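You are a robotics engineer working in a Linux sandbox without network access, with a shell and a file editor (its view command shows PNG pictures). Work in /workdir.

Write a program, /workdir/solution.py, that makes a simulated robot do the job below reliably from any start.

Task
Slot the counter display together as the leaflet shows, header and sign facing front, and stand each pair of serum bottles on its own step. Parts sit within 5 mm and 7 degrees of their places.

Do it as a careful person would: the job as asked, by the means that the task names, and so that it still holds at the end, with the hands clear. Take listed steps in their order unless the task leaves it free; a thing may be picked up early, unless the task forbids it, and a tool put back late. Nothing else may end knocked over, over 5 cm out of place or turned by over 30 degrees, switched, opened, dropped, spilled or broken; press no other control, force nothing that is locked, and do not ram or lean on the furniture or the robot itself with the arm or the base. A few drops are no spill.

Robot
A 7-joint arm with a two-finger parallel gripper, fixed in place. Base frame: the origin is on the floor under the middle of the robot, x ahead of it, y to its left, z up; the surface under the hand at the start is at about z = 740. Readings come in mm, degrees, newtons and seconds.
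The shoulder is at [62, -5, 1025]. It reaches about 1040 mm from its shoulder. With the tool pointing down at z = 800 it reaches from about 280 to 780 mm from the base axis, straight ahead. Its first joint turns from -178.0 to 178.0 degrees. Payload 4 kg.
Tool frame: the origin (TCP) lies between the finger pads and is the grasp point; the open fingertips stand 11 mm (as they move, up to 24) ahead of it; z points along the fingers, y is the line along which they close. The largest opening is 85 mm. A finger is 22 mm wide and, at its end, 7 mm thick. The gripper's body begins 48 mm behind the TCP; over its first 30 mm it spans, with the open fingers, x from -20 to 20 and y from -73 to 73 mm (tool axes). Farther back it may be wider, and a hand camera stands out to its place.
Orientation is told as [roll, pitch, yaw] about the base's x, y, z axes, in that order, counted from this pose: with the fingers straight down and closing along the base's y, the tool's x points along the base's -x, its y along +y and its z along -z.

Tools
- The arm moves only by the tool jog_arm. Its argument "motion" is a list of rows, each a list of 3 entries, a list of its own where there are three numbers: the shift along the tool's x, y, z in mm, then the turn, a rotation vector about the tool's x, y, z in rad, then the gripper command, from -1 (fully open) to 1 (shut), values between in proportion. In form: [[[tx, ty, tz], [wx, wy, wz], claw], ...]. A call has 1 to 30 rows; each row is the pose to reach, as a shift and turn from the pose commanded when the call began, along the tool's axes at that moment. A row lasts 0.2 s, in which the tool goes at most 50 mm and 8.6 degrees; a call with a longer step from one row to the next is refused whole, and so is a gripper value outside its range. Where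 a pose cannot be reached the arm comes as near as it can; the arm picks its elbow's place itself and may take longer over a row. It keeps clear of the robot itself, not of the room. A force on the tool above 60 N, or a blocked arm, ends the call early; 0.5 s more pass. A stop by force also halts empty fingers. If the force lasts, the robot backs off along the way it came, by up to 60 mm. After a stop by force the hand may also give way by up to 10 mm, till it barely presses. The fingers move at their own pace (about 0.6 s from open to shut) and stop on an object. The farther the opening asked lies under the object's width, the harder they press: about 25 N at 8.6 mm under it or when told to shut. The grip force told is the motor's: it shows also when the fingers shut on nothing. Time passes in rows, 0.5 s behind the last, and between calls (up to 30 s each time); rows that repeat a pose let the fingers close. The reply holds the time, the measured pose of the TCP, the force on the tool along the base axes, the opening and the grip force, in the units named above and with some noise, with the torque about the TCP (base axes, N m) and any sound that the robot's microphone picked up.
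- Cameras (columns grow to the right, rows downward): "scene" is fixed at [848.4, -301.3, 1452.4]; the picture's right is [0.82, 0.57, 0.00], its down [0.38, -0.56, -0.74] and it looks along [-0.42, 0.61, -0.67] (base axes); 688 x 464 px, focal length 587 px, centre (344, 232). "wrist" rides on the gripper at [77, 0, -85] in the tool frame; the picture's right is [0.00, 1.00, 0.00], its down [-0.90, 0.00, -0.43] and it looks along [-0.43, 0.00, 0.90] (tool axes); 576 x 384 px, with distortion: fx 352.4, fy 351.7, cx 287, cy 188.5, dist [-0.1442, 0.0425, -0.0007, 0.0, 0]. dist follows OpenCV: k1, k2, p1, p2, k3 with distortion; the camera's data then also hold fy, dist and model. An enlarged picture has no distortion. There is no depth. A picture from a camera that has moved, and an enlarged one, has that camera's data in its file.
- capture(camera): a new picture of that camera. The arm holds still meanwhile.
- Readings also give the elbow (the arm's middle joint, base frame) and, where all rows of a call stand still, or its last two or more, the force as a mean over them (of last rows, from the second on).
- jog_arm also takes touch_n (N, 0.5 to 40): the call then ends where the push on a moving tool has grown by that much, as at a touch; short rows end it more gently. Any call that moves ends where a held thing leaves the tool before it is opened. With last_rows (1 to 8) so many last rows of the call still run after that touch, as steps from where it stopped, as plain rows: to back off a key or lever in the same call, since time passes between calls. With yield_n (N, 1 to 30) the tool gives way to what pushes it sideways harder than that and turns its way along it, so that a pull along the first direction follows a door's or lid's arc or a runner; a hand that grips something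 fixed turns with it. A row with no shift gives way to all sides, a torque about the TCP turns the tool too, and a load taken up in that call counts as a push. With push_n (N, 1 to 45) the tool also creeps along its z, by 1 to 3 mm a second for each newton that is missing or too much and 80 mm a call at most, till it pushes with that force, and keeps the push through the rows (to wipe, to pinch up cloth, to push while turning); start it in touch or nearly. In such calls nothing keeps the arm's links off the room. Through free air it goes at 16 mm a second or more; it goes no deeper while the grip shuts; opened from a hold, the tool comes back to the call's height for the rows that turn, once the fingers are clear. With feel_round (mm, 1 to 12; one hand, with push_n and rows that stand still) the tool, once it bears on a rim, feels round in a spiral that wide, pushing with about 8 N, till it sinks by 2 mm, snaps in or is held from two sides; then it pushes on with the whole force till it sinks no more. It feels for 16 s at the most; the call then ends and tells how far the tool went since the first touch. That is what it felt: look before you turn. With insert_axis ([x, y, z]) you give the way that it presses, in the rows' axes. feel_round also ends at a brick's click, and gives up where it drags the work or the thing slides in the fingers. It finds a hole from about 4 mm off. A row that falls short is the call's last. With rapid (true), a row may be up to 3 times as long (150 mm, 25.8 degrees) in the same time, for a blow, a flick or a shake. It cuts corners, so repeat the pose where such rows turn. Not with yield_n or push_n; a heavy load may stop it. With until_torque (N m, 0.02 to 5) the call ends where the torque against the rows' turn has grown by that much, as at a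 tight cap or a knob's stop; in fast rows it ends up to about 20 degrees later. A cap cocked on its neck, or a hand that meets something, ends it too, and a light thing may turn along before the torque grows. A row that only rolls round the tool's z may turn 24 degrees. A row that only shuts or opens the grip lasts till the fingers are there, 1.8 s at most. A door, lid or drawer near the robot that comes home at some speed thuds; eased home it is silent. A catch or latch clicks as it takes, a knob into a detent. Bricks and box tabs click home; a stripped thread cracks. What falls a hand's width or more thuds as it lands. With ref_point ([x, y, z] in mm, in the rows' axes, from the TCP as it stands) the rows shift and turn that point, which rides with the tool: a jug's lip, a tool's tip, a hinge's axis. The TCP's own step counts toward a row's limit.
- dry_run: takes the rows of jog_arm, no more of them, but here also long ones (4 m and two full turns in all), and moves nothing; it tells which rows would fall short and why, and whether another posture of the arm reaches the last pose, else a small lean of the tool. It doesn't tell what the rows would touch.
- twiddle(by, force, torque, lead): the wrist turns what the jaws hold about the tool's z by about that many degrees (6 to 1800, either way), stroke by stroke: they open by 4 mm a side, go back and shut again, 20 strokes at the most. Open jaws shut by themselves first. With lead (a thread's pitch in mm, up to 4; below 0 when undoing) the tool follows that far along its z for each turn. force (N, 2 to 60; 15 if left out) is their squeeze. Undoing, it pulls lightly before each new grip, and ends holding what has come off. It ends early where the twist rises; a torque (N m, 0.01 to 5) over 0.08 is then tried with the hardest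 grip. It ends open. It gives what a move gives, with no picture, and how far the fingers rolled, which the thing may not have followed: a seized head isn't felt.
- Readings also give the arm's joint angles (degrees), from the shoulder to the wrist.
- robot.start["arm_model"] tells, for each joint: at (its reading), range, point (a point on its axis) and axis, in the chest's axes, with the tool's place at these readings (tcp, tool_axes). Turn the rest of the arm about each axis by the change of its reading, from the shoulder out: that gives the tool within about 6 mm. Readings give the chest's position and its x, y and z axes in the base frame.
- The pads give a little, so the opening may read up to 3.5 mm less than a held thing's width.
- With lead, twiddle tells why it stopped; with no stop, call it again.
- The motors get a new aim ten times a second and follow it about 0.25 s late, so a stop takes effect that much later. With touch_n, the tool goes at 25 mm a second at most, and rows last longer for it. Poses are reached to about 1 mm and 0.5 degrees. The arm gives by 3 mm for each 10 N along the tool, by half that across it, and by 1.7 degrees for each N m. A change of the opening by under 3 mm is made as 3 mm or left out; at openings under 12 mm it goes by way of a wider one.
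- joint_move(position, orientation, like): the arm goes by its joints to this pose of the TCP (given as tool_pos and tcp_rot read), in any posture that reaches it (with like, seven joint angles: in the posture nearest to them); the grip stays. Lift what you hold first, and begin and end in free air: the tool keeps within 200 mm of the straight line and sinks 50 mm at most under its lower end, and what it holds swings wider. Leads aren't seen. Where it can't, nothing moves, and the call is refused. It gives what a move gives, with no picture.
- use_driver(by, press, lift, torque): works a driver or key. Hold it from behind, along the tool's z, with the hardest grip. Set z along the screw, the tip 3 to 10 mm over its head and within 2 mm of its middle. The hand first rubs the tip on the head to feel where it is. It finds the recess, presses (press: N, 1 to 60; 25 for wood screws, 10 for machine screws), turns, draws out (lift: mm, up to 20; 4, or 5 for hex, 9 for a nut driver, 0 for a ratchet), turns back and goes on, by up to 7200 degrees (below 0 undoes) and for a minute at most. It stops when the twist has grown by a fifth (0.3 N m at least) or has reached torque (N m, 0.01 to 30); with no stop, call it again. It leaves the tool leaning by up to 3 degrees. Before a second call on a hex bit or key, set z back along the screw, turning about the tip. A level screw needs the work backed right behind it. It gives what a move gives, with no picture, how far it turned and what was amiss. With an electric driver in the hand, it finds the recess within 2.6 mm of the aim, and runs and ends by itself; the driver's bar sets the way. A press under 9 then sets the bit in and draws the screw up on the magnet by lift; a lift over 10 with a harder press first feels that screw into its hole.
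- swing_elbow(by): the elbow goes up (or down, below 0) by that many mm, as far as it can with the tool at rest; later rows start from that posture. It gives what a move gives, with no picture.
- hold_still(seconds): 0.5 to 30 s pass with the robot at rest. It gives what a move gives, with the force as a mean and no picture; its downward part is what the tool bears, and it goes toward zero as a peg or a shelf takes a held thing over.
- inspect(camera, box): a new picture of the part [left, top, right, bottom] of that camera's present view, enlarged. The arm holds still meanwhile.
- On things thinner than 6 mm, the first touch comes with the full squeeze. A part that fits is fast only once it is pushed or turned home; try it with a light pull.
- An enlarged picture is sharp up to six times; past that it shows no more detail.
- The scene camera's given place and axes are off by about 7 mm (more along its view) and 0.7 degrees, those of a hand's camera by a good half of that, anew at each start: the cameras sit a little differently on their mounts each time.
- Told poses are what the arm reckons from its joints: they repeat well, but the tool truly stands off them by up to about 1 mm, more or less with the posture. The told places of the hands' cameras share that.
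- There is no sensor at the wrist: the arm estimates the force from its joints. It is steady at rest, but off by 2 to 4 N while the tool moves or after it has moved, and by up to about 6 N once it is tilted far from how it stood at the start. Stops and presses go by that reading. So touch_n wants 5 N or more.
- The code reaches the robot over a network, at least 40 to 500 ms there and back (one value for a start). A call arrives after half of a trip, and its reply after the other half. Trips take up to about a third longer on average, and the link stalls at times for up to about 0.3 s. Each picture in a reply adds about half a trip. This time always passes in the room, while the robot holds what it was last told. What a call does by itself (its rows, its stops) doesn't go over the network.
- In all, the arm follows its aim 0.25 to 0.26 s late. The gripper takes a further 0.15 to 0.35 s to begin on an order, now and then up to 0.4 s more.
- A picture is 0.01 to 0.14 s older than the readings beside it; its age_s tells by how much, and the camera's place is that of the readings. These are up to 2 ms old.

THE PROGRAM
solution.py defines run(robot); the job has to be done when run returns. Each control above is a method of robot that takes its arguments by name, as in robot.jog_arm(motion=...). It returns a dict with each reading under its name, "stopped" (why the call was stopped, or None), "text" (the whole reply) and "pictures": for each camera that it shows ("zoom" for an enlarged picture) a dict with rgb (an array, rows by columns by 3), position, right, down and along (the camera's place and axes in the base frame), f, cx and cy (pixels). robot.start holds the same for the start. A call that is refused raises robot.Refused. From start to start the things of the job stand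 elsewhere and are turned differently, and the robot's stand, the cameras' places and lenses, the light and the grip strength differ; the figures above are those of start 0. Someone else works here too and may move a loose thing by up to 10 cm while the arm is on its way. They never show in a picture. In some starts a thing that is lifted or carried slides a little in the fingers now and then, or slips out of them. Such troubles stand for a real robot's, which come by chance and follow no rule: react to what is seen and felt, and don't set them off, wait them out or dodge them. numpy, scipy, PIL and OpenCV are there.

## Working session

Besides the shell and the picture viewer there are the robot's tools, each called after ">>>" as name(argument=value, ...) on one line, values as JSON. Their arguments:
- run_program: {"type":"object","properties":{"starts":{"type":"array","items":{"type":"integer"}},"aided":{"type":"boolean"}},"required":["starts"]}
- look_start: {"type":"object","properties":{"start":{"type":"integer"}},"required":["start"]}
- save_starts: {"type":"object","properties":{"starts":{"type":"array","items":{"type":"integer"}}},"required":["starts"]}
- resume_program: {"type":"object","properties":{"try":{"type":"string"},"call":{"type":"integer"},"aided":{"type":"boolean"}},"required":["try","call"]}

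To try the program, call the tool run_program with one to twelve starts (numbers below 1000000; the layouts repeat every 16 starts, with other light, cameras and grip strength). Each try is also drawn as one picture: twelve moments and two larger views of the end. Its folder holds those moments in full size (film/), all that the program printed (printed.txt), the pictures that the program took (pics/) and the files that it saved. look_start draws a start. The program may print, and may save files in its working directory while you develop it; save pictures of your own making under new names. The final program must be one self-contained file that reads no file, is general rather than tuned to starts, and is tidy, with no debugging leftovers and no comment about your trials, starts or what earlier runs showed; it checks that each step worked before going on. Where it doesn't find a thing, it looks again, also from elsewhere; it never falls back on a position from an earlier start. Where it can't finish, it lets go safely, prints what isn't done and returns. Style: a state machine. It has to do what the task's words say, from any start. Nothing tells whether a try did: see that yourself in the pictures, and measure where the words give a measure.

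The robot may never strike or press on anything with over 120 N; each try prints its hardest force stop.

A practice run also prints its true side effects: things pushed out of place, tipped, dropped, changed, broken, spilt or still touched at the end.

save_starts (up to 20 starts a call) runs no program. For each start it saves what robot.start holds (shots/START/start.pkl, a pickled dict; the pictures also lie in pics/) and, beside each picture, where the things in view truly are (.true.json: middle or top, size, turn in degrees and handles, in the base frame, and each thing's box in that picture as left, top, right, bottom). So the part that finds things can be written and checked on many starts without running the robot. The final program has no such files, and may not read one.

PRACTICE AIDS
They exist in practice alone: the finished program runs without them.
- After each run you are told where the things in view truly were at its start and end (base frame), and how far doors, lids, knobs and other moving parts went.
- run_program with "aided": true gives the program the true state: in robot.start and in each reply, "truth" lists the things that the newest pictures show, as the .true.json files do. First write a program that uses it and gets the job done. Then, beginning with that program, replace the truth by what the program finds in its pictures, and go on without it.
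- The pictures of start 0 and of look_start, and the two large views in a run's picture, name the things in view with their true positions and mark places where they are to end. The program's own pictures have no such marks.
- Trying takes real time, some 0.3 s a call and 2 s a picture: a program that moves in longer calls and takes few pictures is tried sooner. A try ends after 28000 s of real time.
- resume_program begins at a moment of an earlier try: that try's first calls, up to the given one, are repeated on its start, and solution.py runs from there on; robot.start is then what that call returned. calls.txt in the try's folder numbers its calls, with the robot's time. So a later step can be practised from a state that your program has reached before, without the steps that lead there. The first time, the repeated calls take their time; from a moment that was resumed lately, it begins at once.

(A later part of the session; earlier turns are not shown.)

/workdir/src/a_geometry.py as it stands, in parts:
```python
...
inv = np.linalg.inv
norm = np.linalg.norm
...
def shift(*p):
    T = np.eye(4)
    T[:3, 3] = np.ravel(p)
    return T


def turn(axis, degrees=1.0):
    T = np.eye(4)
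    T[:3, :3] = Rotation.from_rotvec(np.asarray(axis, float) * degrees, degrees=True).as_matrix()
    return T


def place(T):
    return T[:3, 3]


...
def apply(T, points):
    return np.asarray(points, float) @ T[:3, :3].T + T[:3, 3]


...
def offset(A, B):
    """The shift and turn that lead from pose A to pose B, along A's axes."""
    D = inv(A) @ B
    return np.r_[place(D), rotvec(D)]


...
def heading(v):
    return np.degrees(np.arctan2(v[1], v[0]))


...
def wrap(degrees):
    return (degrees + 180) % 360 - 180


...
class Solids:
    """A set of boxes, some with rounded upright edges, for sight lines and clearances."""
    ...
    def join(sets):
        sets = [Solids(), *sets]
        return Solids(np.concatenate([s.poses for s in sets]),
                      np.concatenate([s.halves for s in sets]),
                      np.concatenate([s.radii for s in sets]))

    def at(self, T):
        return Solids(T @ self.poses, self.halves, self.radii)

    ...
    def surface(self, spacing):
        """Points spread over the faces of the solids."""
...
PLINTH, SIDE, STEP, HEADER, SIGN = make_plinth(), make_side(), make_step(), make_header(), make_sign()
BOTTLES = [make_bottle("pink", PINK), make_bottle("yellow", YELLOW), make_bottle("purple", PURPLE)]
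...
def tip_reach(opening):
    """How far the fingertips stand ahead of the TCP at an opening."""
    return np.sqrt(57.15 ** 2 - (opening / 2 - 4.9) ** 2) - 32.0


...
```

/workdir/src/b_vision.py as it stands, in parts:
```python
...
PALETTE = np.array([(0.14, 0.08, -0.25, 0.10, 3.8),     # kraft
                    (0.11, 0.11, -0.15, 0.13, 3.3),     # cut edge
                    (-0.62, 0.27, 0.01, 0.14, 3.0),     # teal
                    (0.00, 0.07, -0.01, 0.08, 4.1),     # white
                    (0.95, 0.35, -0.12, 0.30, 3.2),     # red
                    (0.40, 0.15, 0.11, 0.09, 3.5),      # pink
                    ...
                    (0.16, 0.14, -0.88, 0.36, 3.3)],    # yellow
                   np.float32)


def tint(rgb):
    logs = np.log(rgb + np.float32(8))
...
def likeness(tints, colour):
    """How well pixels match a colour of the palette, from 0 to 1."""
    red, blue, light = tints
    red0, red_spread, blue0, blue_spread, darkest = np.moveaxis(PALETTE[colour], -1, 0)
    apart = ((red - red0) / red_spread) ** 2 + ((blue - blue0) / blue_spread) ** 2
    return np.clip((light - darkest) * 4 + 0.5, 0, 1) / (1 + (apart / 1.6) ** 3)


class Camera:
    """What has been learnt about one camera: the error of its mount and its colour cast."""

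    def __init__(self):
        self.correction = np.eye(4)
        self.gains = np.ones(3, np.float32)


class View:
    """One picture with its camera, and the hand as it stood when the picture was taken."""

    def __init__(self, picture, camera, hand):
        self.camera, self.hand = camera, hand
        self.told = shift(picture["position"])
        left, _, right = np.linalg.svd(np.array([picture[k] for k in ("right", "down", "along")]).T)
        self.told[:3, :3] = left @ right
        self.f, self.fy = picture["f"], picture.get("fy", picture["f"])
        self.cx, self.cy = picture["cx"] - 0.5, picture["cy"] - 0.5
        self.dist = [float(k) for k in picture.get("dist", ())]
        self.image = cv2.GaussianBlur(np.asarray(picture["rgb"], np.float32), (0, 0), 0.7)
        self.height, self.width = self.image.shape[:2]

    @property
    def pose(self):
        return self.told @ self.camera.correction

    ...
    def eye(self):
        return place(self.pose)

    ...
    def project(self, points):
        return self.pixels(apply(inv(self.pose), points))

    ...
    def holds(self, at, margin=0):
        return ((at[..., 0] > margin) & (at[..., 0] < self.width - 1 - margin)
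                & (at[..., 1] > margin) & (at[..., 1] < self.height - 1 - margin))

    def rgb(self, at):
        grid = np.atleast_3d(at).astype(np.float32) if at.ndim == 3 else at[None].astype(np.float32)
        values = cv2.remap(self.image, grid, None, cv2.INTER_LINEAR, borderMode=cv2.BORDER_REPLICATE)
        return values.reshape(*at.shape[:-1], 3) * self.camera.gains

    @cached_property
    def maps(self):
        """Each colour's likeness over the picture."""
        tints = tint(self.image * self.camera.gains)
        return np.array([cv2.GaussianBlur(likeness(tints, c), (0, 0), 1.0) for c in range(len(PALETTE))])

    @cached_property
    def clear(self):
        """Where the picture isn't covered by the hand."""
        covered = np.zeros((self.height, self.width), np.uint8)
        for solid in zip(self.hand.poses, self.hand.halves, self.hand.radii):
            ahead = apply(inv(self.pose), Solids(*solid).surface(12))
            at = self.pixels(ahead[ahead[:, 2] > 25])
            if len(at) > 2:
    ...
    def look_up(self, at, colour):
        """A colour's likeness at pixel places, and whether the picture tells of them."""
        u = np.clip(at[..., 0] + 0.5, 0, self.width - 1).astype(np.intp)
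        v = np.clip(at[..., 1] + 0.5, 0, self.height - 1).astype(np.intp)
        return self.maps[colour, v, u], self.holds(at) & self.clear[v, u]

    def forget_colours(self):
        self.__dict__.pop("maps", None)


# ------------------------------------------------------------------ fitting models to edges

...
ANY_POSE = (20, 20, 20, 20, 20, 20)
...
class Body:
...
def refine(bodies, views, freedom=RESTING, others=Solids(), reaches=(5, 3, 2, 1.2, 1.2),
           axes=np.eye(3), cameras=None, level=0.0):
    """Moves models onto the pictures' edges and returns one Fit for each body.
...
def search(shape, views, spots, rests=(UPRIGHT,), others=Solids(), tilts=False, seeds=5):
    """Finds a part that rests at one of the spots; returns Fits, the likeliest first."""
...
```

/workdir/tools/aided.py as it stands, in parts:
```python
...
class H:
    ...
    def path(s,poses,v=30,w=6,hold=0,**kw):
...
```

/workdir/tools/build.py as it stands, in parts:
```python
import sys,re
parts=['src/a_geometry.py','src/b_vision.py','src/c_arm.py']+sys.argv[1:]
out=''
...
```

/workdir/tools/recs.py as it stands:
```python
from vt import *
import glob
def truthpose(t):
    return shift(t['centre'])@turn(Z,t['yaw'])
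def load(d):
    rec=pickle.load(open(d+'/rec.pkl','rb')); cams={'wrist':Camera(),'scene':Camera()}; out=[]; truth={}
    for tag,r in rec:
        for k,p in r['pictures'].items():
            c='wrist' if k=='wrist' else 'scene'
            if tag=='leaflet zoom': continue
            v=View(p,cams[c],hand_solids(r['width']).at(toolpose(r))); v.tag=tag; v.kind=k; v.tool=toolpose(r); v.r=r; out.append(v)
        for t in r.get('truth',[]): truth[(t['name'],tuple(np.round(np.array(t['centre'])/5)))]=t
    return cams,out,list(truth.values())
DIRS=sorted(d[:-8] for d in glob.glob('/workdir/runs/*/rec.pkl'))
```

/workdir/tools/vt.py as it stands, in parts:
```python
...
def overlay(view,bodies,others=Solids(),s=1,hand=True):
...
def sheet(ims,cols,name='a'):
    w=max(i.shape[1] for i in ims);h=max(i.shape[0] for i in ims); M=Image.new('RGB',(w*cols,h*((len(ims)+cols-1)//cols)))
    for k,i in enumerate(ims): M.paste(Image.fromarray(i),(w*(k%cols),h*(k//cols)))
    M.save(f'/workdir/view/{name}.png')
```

View /workdir/view/a.png

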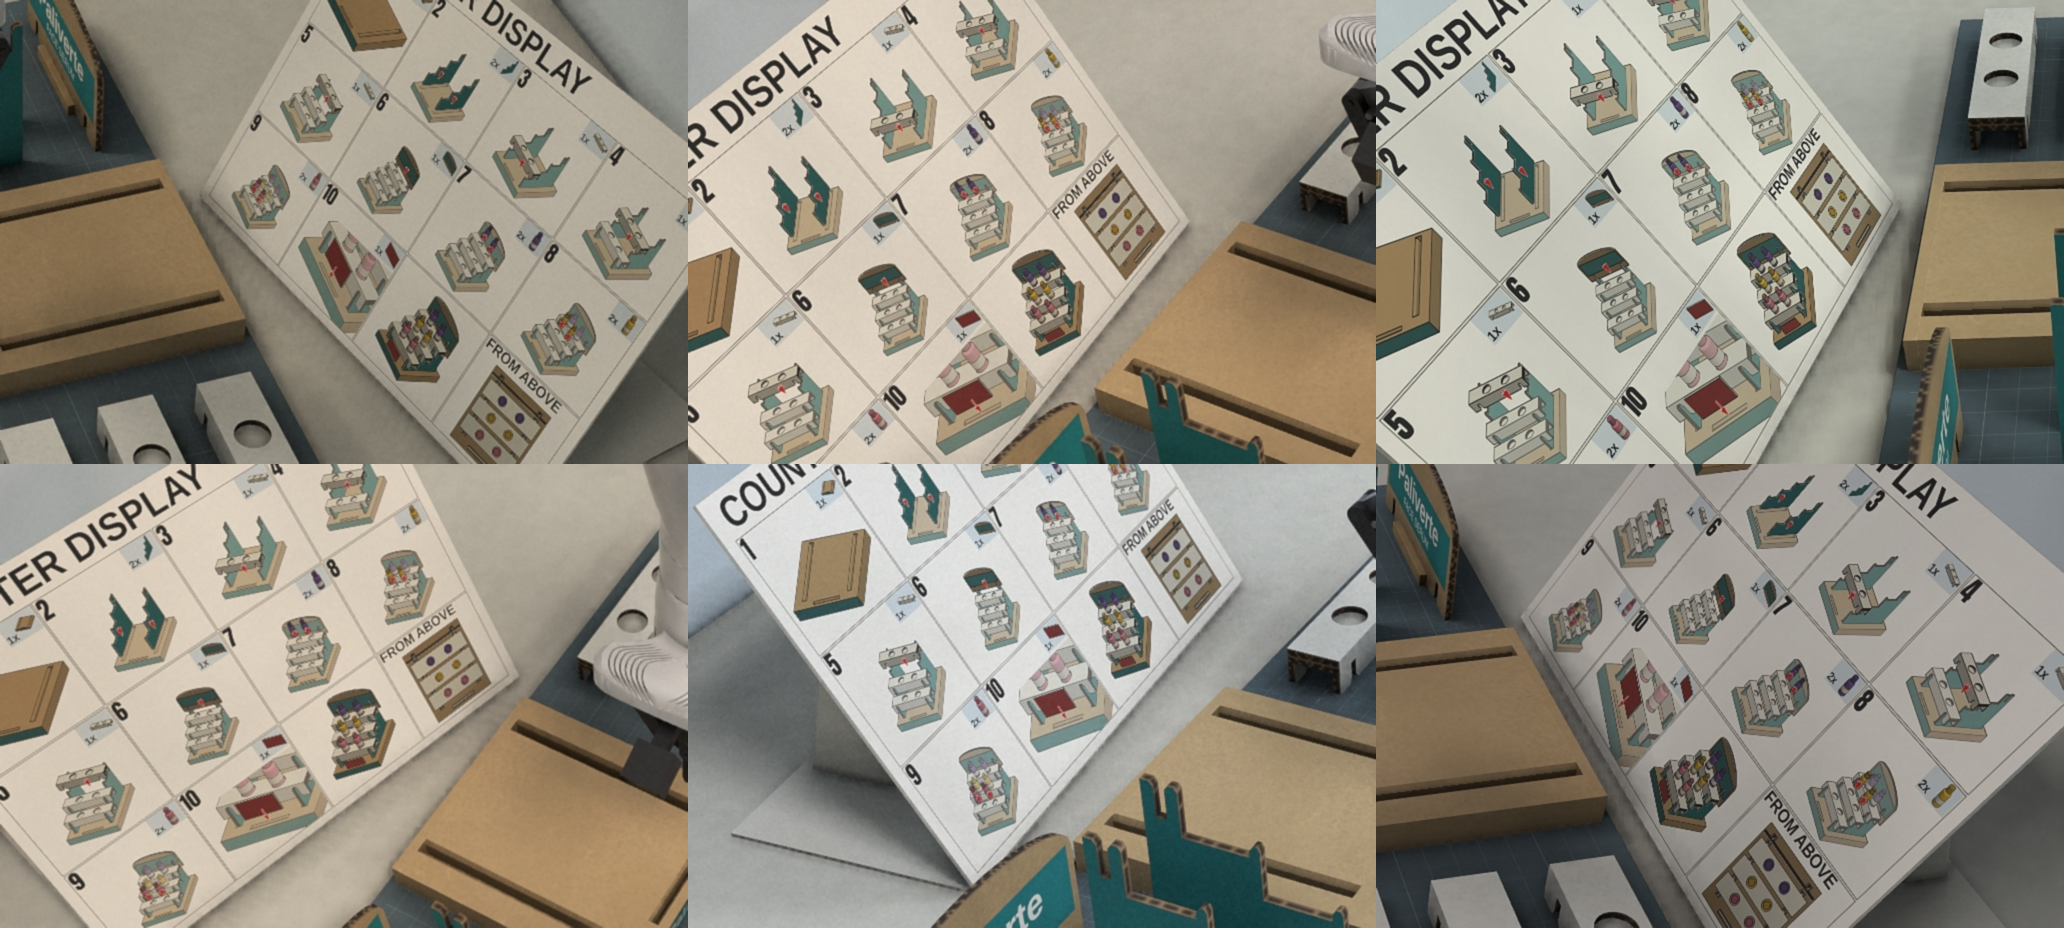

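```bash
cd /workdir; python - <<'E'
s=open('src/b_vision.py').read()
s=s.replace('''        self.gains = np.ones(3, np.float32)

''','''        self.gains = np.ones(3, np.float32)

    def balance(self, rgb, standard):
        """Sets the gains so that pixels like these come out in the standard colour."""
        self.gains = (np.array(standard) / np.maximum(np.median(rgb, axis=0), 1)).astype(np.float32)

''')
s=s.replace('''        return values.reshape(*at.shape[:-1], 3) * self.camera.gains

    @cached_property
    def maps(self):
        """Each colour's likeness over the picture."""
        tints = tint(self.image * self.camera.gains)
        return np.array([cv2.GaussianBlur(likeness(tints, c), (0, 0), 1.0) for c in range(len(PALETTE))])
''','''        return values.reshape(*at.shape[:-1], 3) * self.camera.gains

    def brightest(self):
        pixels = self.image[::4, ::4].reshape(-1, 3)
        return pixels[pixels.sum(1) >= np.percentile(pixels.sum(1), 75)]

    @property
    def maps(self):
        """Each colour's likeness over the picture."""
        if self.mapped[0] is not self.camera.gains:
            tints = tint(self.image * self.camera.gains)
            maps = [cv2.GaussianBlur(likeness(tints, c), (0, 0), 1.0) for c in range(len(PALETTE))]
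            self.mapped = self.camera.gains, np.array(maps)
        return self.mapped[1]
''')
s=s.replace('''        self.height, self.width = self.image.shape[:2]
''','''        self.height, self.width = self.image.shape[:2]
        self.mapped = None, None
''')
s=s.replace('''

    def forget_colours(self):
        self.__dict__.pop("maps", None)
''','\n')
s=s.replace('''class Camera:
    """What''','''PLINTH_RGB, BRIGHTEST_RGB = (147, 127, 97), (165, 165, 160)


class Camera:
    """What''').replace('''                   np.float32)


def tint''','''                   np.float32)


def tint''')
open('src/b_vision.py','w').write(s)
E
cat > /tmp/q.py <<'E'
import sys; sys.path.insert(0,'/workdir/tools')
from recs import *
def grid(F,xs,ys,d): 
    g=np.mgrid[xs[0]:xs[1]:d,ys[0]:ys[1]:d,0:1].reshape(3,-1).T; return apply(F,g)
def err(b,T):
    t=min([t for t in T if b.shape.name.split()[-1] in t['name']],key=lambda t:norm(t['centre']-place(b.pose)))
    return np.r_[turn(Z,45)[:3,:3]@(place(b.pose)-t['centre']),0 if b.shape.round else wrap((heading(b.pose[:3,0])-t['yaw'])*len(b.shape.twins))/len(b.shape.twins)]
for d in DIRS[int(sys.argv[1]):int(sys.argv[2])]:
    cams,V,T=load(d); W=[v for v in V if v.tag=='wrist']; t0=time.time()
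    cams['wrist'].balance(W[0].brightest(),BRIGHTEST_RGB)
    f=search(PLINTH,W[:1],grid(shift(0,0,748),(0,1000),(-200,1000),10),seeds=4)
    pl=Body(PLINTH,f[0].pose)
    P=apply(pl.pose,np.mgrid[-50:51:10,-80:90:10,13:14].reshape(3,-1).T)
    cams['wrist'].balance(np.concatenate([v.rgb(v.project(P))[v.holds(v.project(P))] for v in W]),PLINTH_RGB)
    print(d[-7:],[(round(x.seen),round(x.support,2)) for x in f],err(pl,T))
    f=refine([pl],W,cameras={cams['wrist']:(4,4,4,.5,.5,.5)},level=5,reaches=(10,7,5,3,2,1.2,1.2))[0]; pl.pose=f.pose
    print('  cal',round(f.support,2),err(pl,T),offset(np.eye(4),cams['wrist'].correction),round(time.time()-t0,1))
    F=pl.pose@shift(0,0,-13); B=[pl]
    for shape,n in ((STEP,3),(SIDE,2),(HEADER,1),(SIGN,1),*[(b,2) for b in BOTTLES]):
        for k in range(n):
            t0=time.time()
            f=search(shape,W,grid(F,(-480,480),(-260,220),4 if shape.round or shape is SIGN else 7),others=Solids.join([b.solids for b in B]),seeds=3)
            if f: B.append(Body(shape,f[0].pose))
            print('  ',shape.name,[(round(x.seen),round(x.support,2)) for x in f],err(B[-1],T),round(time.time()-t0,1))
    t0=time.time(); fs=refine(B,W,cameras={cams['wrist']:(2,2,2,.3,.3,.3)},level=2,reaches=(2,1.2,1.2))
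    for b,f in zip(B,fs): b.pose=f.pose
    print(np.array([[*err(b,T),f.support] for b,f in zip(B,fs)]).T,offset(np.eye(4),cams['wrist'].correction),round(time.time()-t0,1))
    sheet([overlay(v,B,s=1) for v in W[1:]],3)
E
python /tmp/q.py 1 2
```

```text
start32 [(869, np.float64(0.45)), (869, np.float64(0.45)), (1255, np.float64(0.34)), (863, np.float64(0.32))] [  -2.64  -10.41   -0.   -179.92]
  cal 0.68 [  2.56   3.7   -1.07 179.5 ] [ 3.96  1.36 -9.61  0.04  0.25  0.61] 0.7
   step [(2722, np.float64(0.96)), (2625, np.float64(0.94)), (2533, np.float64(0.87))] [ 2.72  0.02 -1.65 -0.46] 14.9
   step [(2625, np.float64(0.94)), (2527, np.float64(0.96)), (2533, np.float64(0.87))] [ 2.7  -0.22 -1.44 -0.59] 14.8
   step [(2527, np.float64(0.96)), (2533, np.float64(0.87)), (1867, np.float64(0.97))] [ 2.7  -0.12 -1.58 -0.45] 14.4
   side [(5408, np.float64(0.69)), (5408, np.float64(0.69)), (4524, np.float64(0.65))] [ 0.94  2.15 -1.23 -0.5 ] 3.2
   side [(4266, np.float64(0.68)), (3515, np.float64(0.24))] [ 2.71  3.21 -0.7  -0.37] 2.9
   header [(6789, np.float64(0.78)), (3818, np.float64(0.54)), (5819, np.float64(0.46))] [ 2.5   2.15 -0.58 -0.31] 3.6
   sign [(392, np.float64(0.51))] [ 491.41  278.18   -1.55 -168.41] 0.7
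   pink bottle [(2005, np.float64(0.48)), (1701, np.float64(0.49)), (2003, np.float64(0.45))] [ 0.46  0.99 -0.85  0.  ] 0.8
   pink bottle [(1795, np.float64(0.49)), (1701, np.float64(0.49)), (1843, np.float64(0.47))] [ 0.45  0.98 -0.86  0.  ] 0.8
   yellow bottle [(1185, np.float64(0.49)), (1731, np.float64(0.41))] [ 0.13 -0.29 -1.44  0.  ] 0.8
   yellow bottle [(1731, np.float64(0.41))] [ 0.77  1.09 -1.13  0.  ] 0.9
   purple bottle [(1711, np.float64(0.47)), (1336, np.float64(0.47)), (1324, np.float64(0.47))] [ 1.64  2.36 -0.98  0.  ] 1.0
   purple bottle [(1336, np.float64(0.47)), (1534, np.float64(0.46)), (1324, np.float64(0.47))] [-0.58  0.04 -1.38  0.  ] 1.0
[[   1.89    1.39    1.98    1.37    0.96    2.46    1.61  488.43    1.33    1.33    0.99    1.55    2.02    0.52]
 [   2.95    1.16    0.92    1.14    0.86    0.92    1.13  279.66    0.47    0.47    0.31    1.01    1.37    0.67]
 [  -0.26   -1.05   -0.88   -1.     -1.03   -0.21   -0.4    -1.13   -0.51   -0.52   -1.08   -0.69   -0.72   -1.03]
 [-180.     -0.12   -0.07   -0.12    0.02    0.11   -0.03 -166.65    0.      0.      0.      0.      0.      0.  ]
 [   0.68    0.99    0.96    0.99    0.71    0.76    0.85    0.51    0.56    0.56    0.51    0.4     0.54    0.54]] [  3.91   1.92 -10.42   0.03   0.26   0.09] 0.9
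```

```bash
cd /workdir; cat > /tmp/q2.py <<'E'
import sys; sys.path.insert(0,'/workdir/tools')
from recs import *
SH={'side':SIDE,'step':STEP,'header':HEADER,'sign':SIGN,'plinth':PLINTH}
def truebodies(T,v):
    B=[]
    for t in T:
        k=t['name'].split()[-1]
        if k in SH: B.append(Body(SH[k],truthpose(t)))
        elif k=='bottle':
            at=[w.project(np.array([t['centre']])+[0,0,25]) for w in v]
            sc=[sum(w.look_up(a,b.colour)[0][0]*w.look_up(a,b.colour)[1][0] for w,a in zip(v,at)) for b in BOTTLES]
            B.append(Body(BOTTLES[int(np.argmax(sc))],truthpose(t)))
    return B
def setup(d):
    cams,V,T=load(d); W=[v for v in V if v.tag=='wrist']
    pl=truthpose([t for t in T if 'plinth' in t['name']][0])
    P=apply(pl,np.mgrid[-50:51:10,-80:90:10,13:14].reshape(3,-1).T)
    for c in cams:
        U=[v for v in V if v.tag==c]
        cams[c].balance(np.concatenate([v.rgb(v.project(P))[v.holds(v.project(P))] for v in U]),PLINTH_RGB)
    B=truebodies(T,W)
    fs=refine(B,W,freedom=np.full(6,.01),cameras={cams['wrist']:(4,4,4,.5,.5,.5)},reaches=(10,7,5,3,2,1.2,1.2))
    S=[v for v in V if v.tag in('scene','zoom')]
    refine(B,S,freedom=np.full(6,.01),cameras={cams['scene']:(7,7,10,.7,.7,.7)},reaches=(25,18,12,8,5,3,2,1.2,1.2))
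    return cams,V,W,T,B
if __name__=='__main__':
    for d in DIRS:
        cams,V,W,T,B=setup(d)
        print(d[-7:],offset(np.eye(4),cams['wrist'].correction),offset(np.eye(4),cams['scene'].correction),T[0]['centre'])
        fs=refine(B,W,reaches=(2,1.2,1.2),freedom=ANY_POSE)
        o=np.argsort([b.shape.name for b in B],kind='stable')
        if d==DIRS[0]: print([B[i].shape.name for i in o])
        print(np.array([[*offset(B[i].pose,fs[i].pose)[:3],fs[i].support] for i in o]).T)
        if d==DIRS[1]: sheet([overlay(W[k],B,s=2) for k in (1,2,4,6)],2); H=[overlay(v,B) for v in V if v.tag=='hand']
E
cp /tmp/q2.py tools/setup2.py; python /tmp/q2.py
```

```text
start19 [-1.44 -0.81 -1.85 -0.16  0.11  0.05] [-0.92 -1.91 -2.9  -0.47  0.03  0.03] [277.0, 574.0, 824.0]
['header', 'pink bottle', 'pink bottle', 'plinth', 'purple bottle', 'purple bottle', 'side', 'side', 'sign', 'step', 'step', 'step', 'yellow bottle', 'yellow bottle']
[[ 0.62  0.9  -0.1   0.64  0.96  0.84  0.55  0.92  0.49  1.17  0.71  0.76 -0.07 -0.75]
 [ 0.65  0.12  1.49 -0.09  0.93 -0.34 -0.06  0.73 -0.31  0.72  0.51 -0.41 -1.01 -0.64]
 [-0.97 -2.12 -0.64 -0.46 -0.56 -2.53  1.25  1.3   2.61 -1.97 -0.64 -0.65  2.23 -0.52]
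 [ 0.77  0.52  0.48  0.7   0.62  0.47  0.69  0.74  0.67  0.76  0.78  0.76  0.49  0.5 ]]
start32 [  3.99   1.97 -10.93  -0.08   0.15   0.05] [-3.69  9.65 -3.74 -0.11 -0.23  0.32] [313.0, 397.0, 824.0]
[[ 1.66  0.54  0.92  1.14  1.    0.42  0.86  1.87  2.82  0.65  1.15  0.6  -0.21  1.26]
 [ 0.6   0.29 -0.63 -0.04  1.37 -0.61  0.26  0.67  0.06  0.82  0.23  0.11 -0.46  0.78]
 [-0.65 -0.42  0.25  0.42  0.08 -1.78  0.59  0.9   0.01 -0.75  0.82  0.48  0.67 -0.03]
 [ 0.8   0.57  0.57  0.71  0.54  0.53  0.71  0.71  0.68  0.97  0.96  0.91  0.55  0.49]]
start33 [ 2.43  5.43  2.6   0.16 -0.47 -0.36] [ 2.77 -2.23 -9.93 -0.31 -0.15  0.08] [383.0, 397.0, 824.0]
[[ 1.72  2.47 -1.57  2.01  2.54  1.47  1.93  1.99  2.43  1.91  2.55  2.06  0.38  2.07]
 [ 0.6  -1.16 -2.14  0.16  1.16 -1.02  0.93  0.18  0.03  0.76  0.28  0.11 -2.3   0.38]
 [-1.66 -2.61 -1.4  -1.3  -2.6  -2.   -1.26 -1.64 -1.16 -2.   -1.52 -2.03 -2.12 -2.29]
 [ 0.87  0.57  0.58  0.77  0.59  0.56  0.76  0.78  0.72  0.94  0.98  0.91  0.59  0.5 ]]
start34 [-1.71  2.39 -5.61 -0.32  0.02  0.08] [-3.71  4.6  -2.02 -0.06  0.24  0.2 ] [313.0, 397.0, 824.0]
[[-0.24  0.12 -0.93  0.56  0.87  0.38 -0.44  0.38  0.5   0.74  1.44  1.08 -1.03  1.17]
 [ 0.19 -0.91 -0.45 -0.59 -0.48  1.51 -0.4  -0.35 -0.62  0.61  0.06 -0.28 -0.68 -0.23]
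 [-1.12 -1.94 -1.09 -0.15 -1.76 -2.35 -0.34 -0.72 -1.4  -1.53 -1.18 -1.44 -2.3  -2.06]
 [ 0.89  0.61  0.62  0.79  0.58  0.56  0.75  0.77  0.71  0.94  0.99  0.96  0.6   0.52]]
start36 [-0.24  3.91 -1.71  0.01 -0.41 -0.17] [  2.11  -0.16 -14.16  -0.15   0.17   0.07] [383.0, 468.0, 824.0]
[[-0.93  0.48 -0.45 -0.57 -0.77 -0.41 -0.66 -0.11 -0.71 -1.01 -1.19 -1.28 -0.25 -0.83]
 [ 0.11 -0.62 -0.25 -0.15 -0.22  1.02  0.17 -0.21  0.74 -0.11  0.24 -0.42  1.22  0.13]
 [-0.2  -0.7  -0.79 -0.18 -1.36 -1.22  0.43  0.2  -1.28 -0.01  0.27  0.24 -0.87 -0.69]
 [ 0.88  0.57  0.6   0.8   0.59  0.57  0.78  0.79  0.7   0.99  0.98  0.93  0.59  0.53]]
start38 [ 0.03  4.91  4.63  1.03 -0.62  0.38] [ 3.95 -4.05 -0.72 -0.32  0.46  0.05] [313.0, 468.0, 824.0]
[[ 0.39 -0.05  0.22  0.6   0.27  0.09  0.59  1.55  2.14  0.32  0.01 -0.07  0.76  0.61]
 [ 0.51  0.45  1.69  0.47  1.48  0.13  0.05  0.27  0.6   0.18  0.52  0.1  -0.5   1.27]
 [-0.31 -0.9   0.8   0.49  0.48  0.07  1.5   1.57  0.04  0.13  0.79  0.88  0.65 -0.16]
 [ 0.85  0.58  0.56  0.74  0.59  0.53  0.73  0.72  0.7   0.84  0.84  0.87  0.51  0.47]]
start41 [ 0.02  0.14 -7.73  0.43  0.   -0.11] [ 4.13  0.69  8.32  0.51 -0.51  0.17] [348.0, 503.0, 824.0]
[[ 0.34 -0.19 -0.22 -0.07  0.55  0.12 -0.11  0.97  0.91  0.15 -0.01 -0.    0.35 -0.22]
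 [ 0.83  0.73  0.25  0.1   0.69  0.61  0.65  0.91  0.07  0.89 -0.16  0.63  0.46  0.59]
 [-0.13 -0.61 -0.62 -0.01 -0.76 -1.07  0.45  0.52 -0.   -0.19  0.39  0.51 -0.82 -0.44]
 [ 0.88  0.62  0.62  0.79  0.58  0.55  0.76  0.73  0.72  0.99  0.96  0.94  0.56  0.54]]
```

View /workdir/view/a.png

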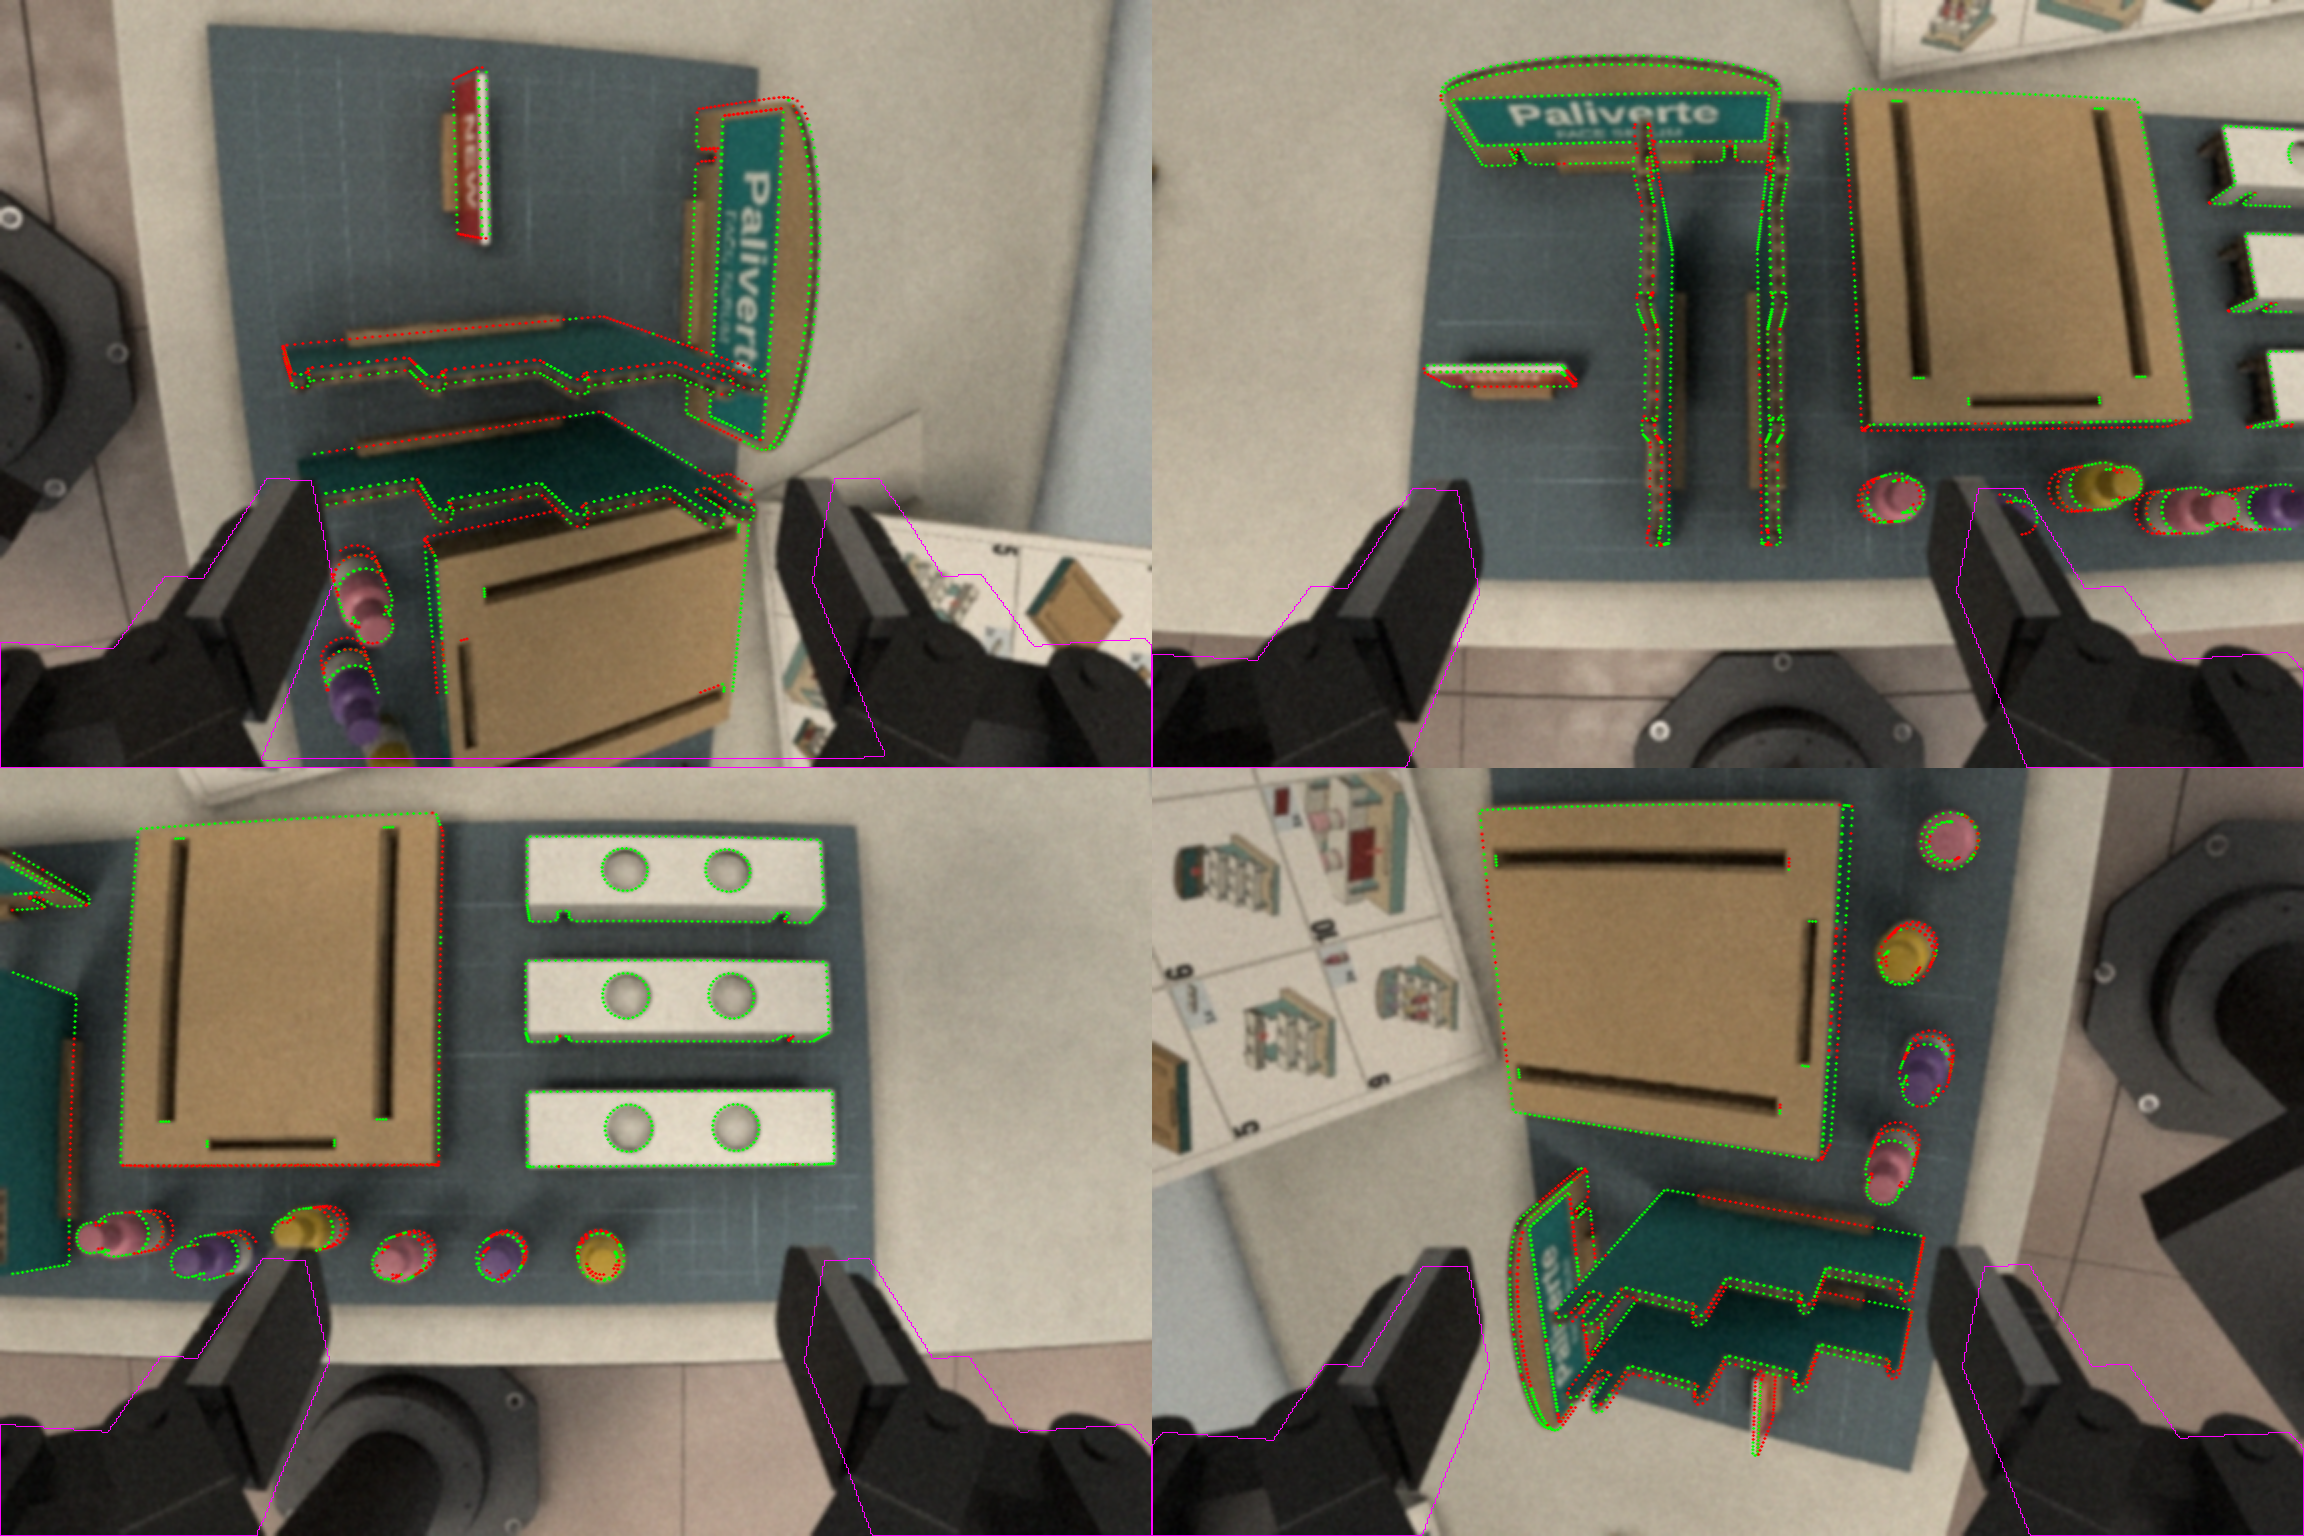

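```bash
cd /workdir; cat > /tmp/q.py <<'E'
import sys; sys.path.insert(0,'/workdir/tools')
from setup2 import *
ims=[]
for d in DIRS[1:]:
    cams,V,W,T,B=setup(d)
    fs=refine(B,W,cameras={cams['wrist']:(4,4,8,.5,.5,.5)},level=3,reaches=(3,2,1.2,1.2))
    v=W[0]; im=np.max([w.image for w in W],0)*cams['wrist'].gains
    s=3; big=cv2.resize(np.clip(im*1.6,0,255).astype(np.uint8),None,fx=s,fy=s,interpolation=cv2.INTER_CUBIC)
    tip=tip_reach(85)
    for sg in (1,-1):
        P=np.array([(11,42.5,-26),(11,42.5,tip),(-11,42.5,tip),(-11,42.5,-26),(11,42.5,-26),(11,49.5,-26),(11,49.5,tip),(11,42.5,tip)])*[1,sg,1]
        at=(v.project(apply(v.tool,P))+.5)*s-.5
        cv2.polylines(big,[np.round(at*16).astype(np.int32)],False,(0,255,0),1,cv2.LINE_AA,4)
    print(d[-7:],offset(np.eye(4),cams['wrist'].correction),'mount',place(inv(v.tool)@v.pose),'told',place(inv(v.tool)@v.told),v.f,v.r['width'])
    ims.append(np.hstack([big[215*s:375*s,70*s:200*s],big[215*s:375*s,370*s:500*s]]))
sheet(ims,2)
E
python /tmp/q.py
```

```text
start32 [  3.87   2.1  -10.39   0.05   0.26   0.1 ] mount [ 77.25   3.51 -93.08] told [ 74.68  -0.33 -82.78] 352.4 85.3
start33 [ 1.58  6.14  3.01  0.17 -0.29 -0.27] mount [ 69.32   1.   -83.52] told [ 76.15  -0.59 -83.59] 352.4 85.1
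start34 [-2.25  3.84 -4.21 -0.18  0.15  0.16] mount [ 73.59  -3.33 -89.9 ] told [ 75.27  -1.07 -84.46] 352.4 85.2
start36 [-0.27  2.53 -0.9  -0.15 -0.44 -0.22] mount [ 75.93  -0.95 -85.21] told [ 77.82  -0.67 -83.31] 352.4 85.2
start38 [-0.73  2.88  5.8   0.93 -0.44  0.35] mount [ 71.59   0.06 -79.33] told [ 76.69   0.78 -83.32] 352.4 85.3
start41 [ 0.39 -0.3  -7.07  0.46 -0.03 -0.04] mount [ 79.87   0.66 -89.38] told [ 76.56   0.27 -83.13] 352.4 85.2
```

View /workdir/view/a.png

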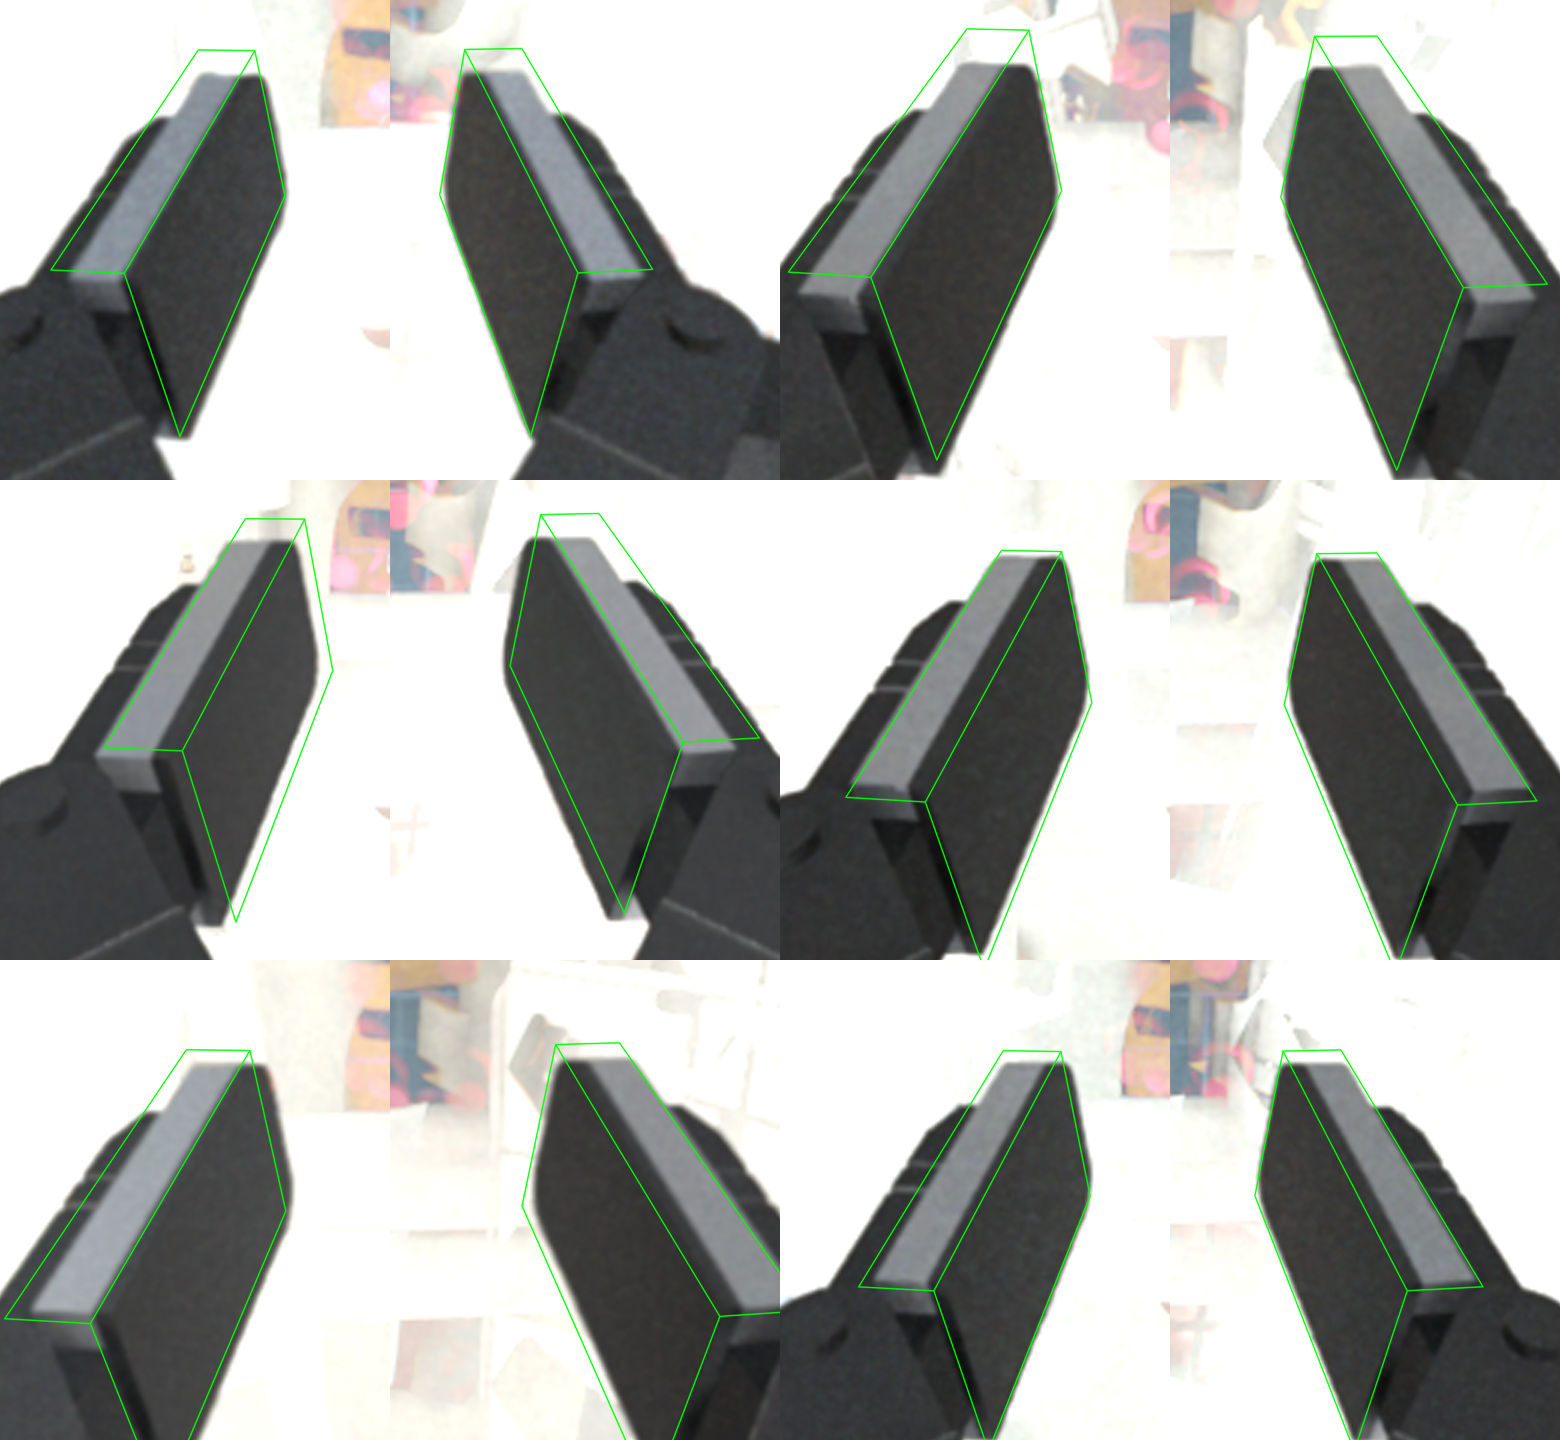

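```bash
cd /workdir; cat > /tmp/q.py <<'E'
import sys; sys.path.insert(0,'/workdir/tools')
from setup2 import *
ims=[]
def wire(im,v,S):
    for T,h,r in zip(S.poses,S.halves,S.radii):
        at=v.project(Solids(T,h,r).surface(8)); cv2.polylines(im,[cv2.convexHull(at.astype(np.int32))],True,(255,255,0),1)
for d in DIRS[1:]:
    cams,V,W,T,B=setup(d)
    v=[v for v in V if v.tag=='hand'][0]; im=np.clip(v.image*cams['scene'].gains*1.6,0,255).astype(np.uint8); wire(im,v,v.hand); ims.append(im)
sheet(ims,3)
E
python /tmp/q.py
```

```text
(no output)
```

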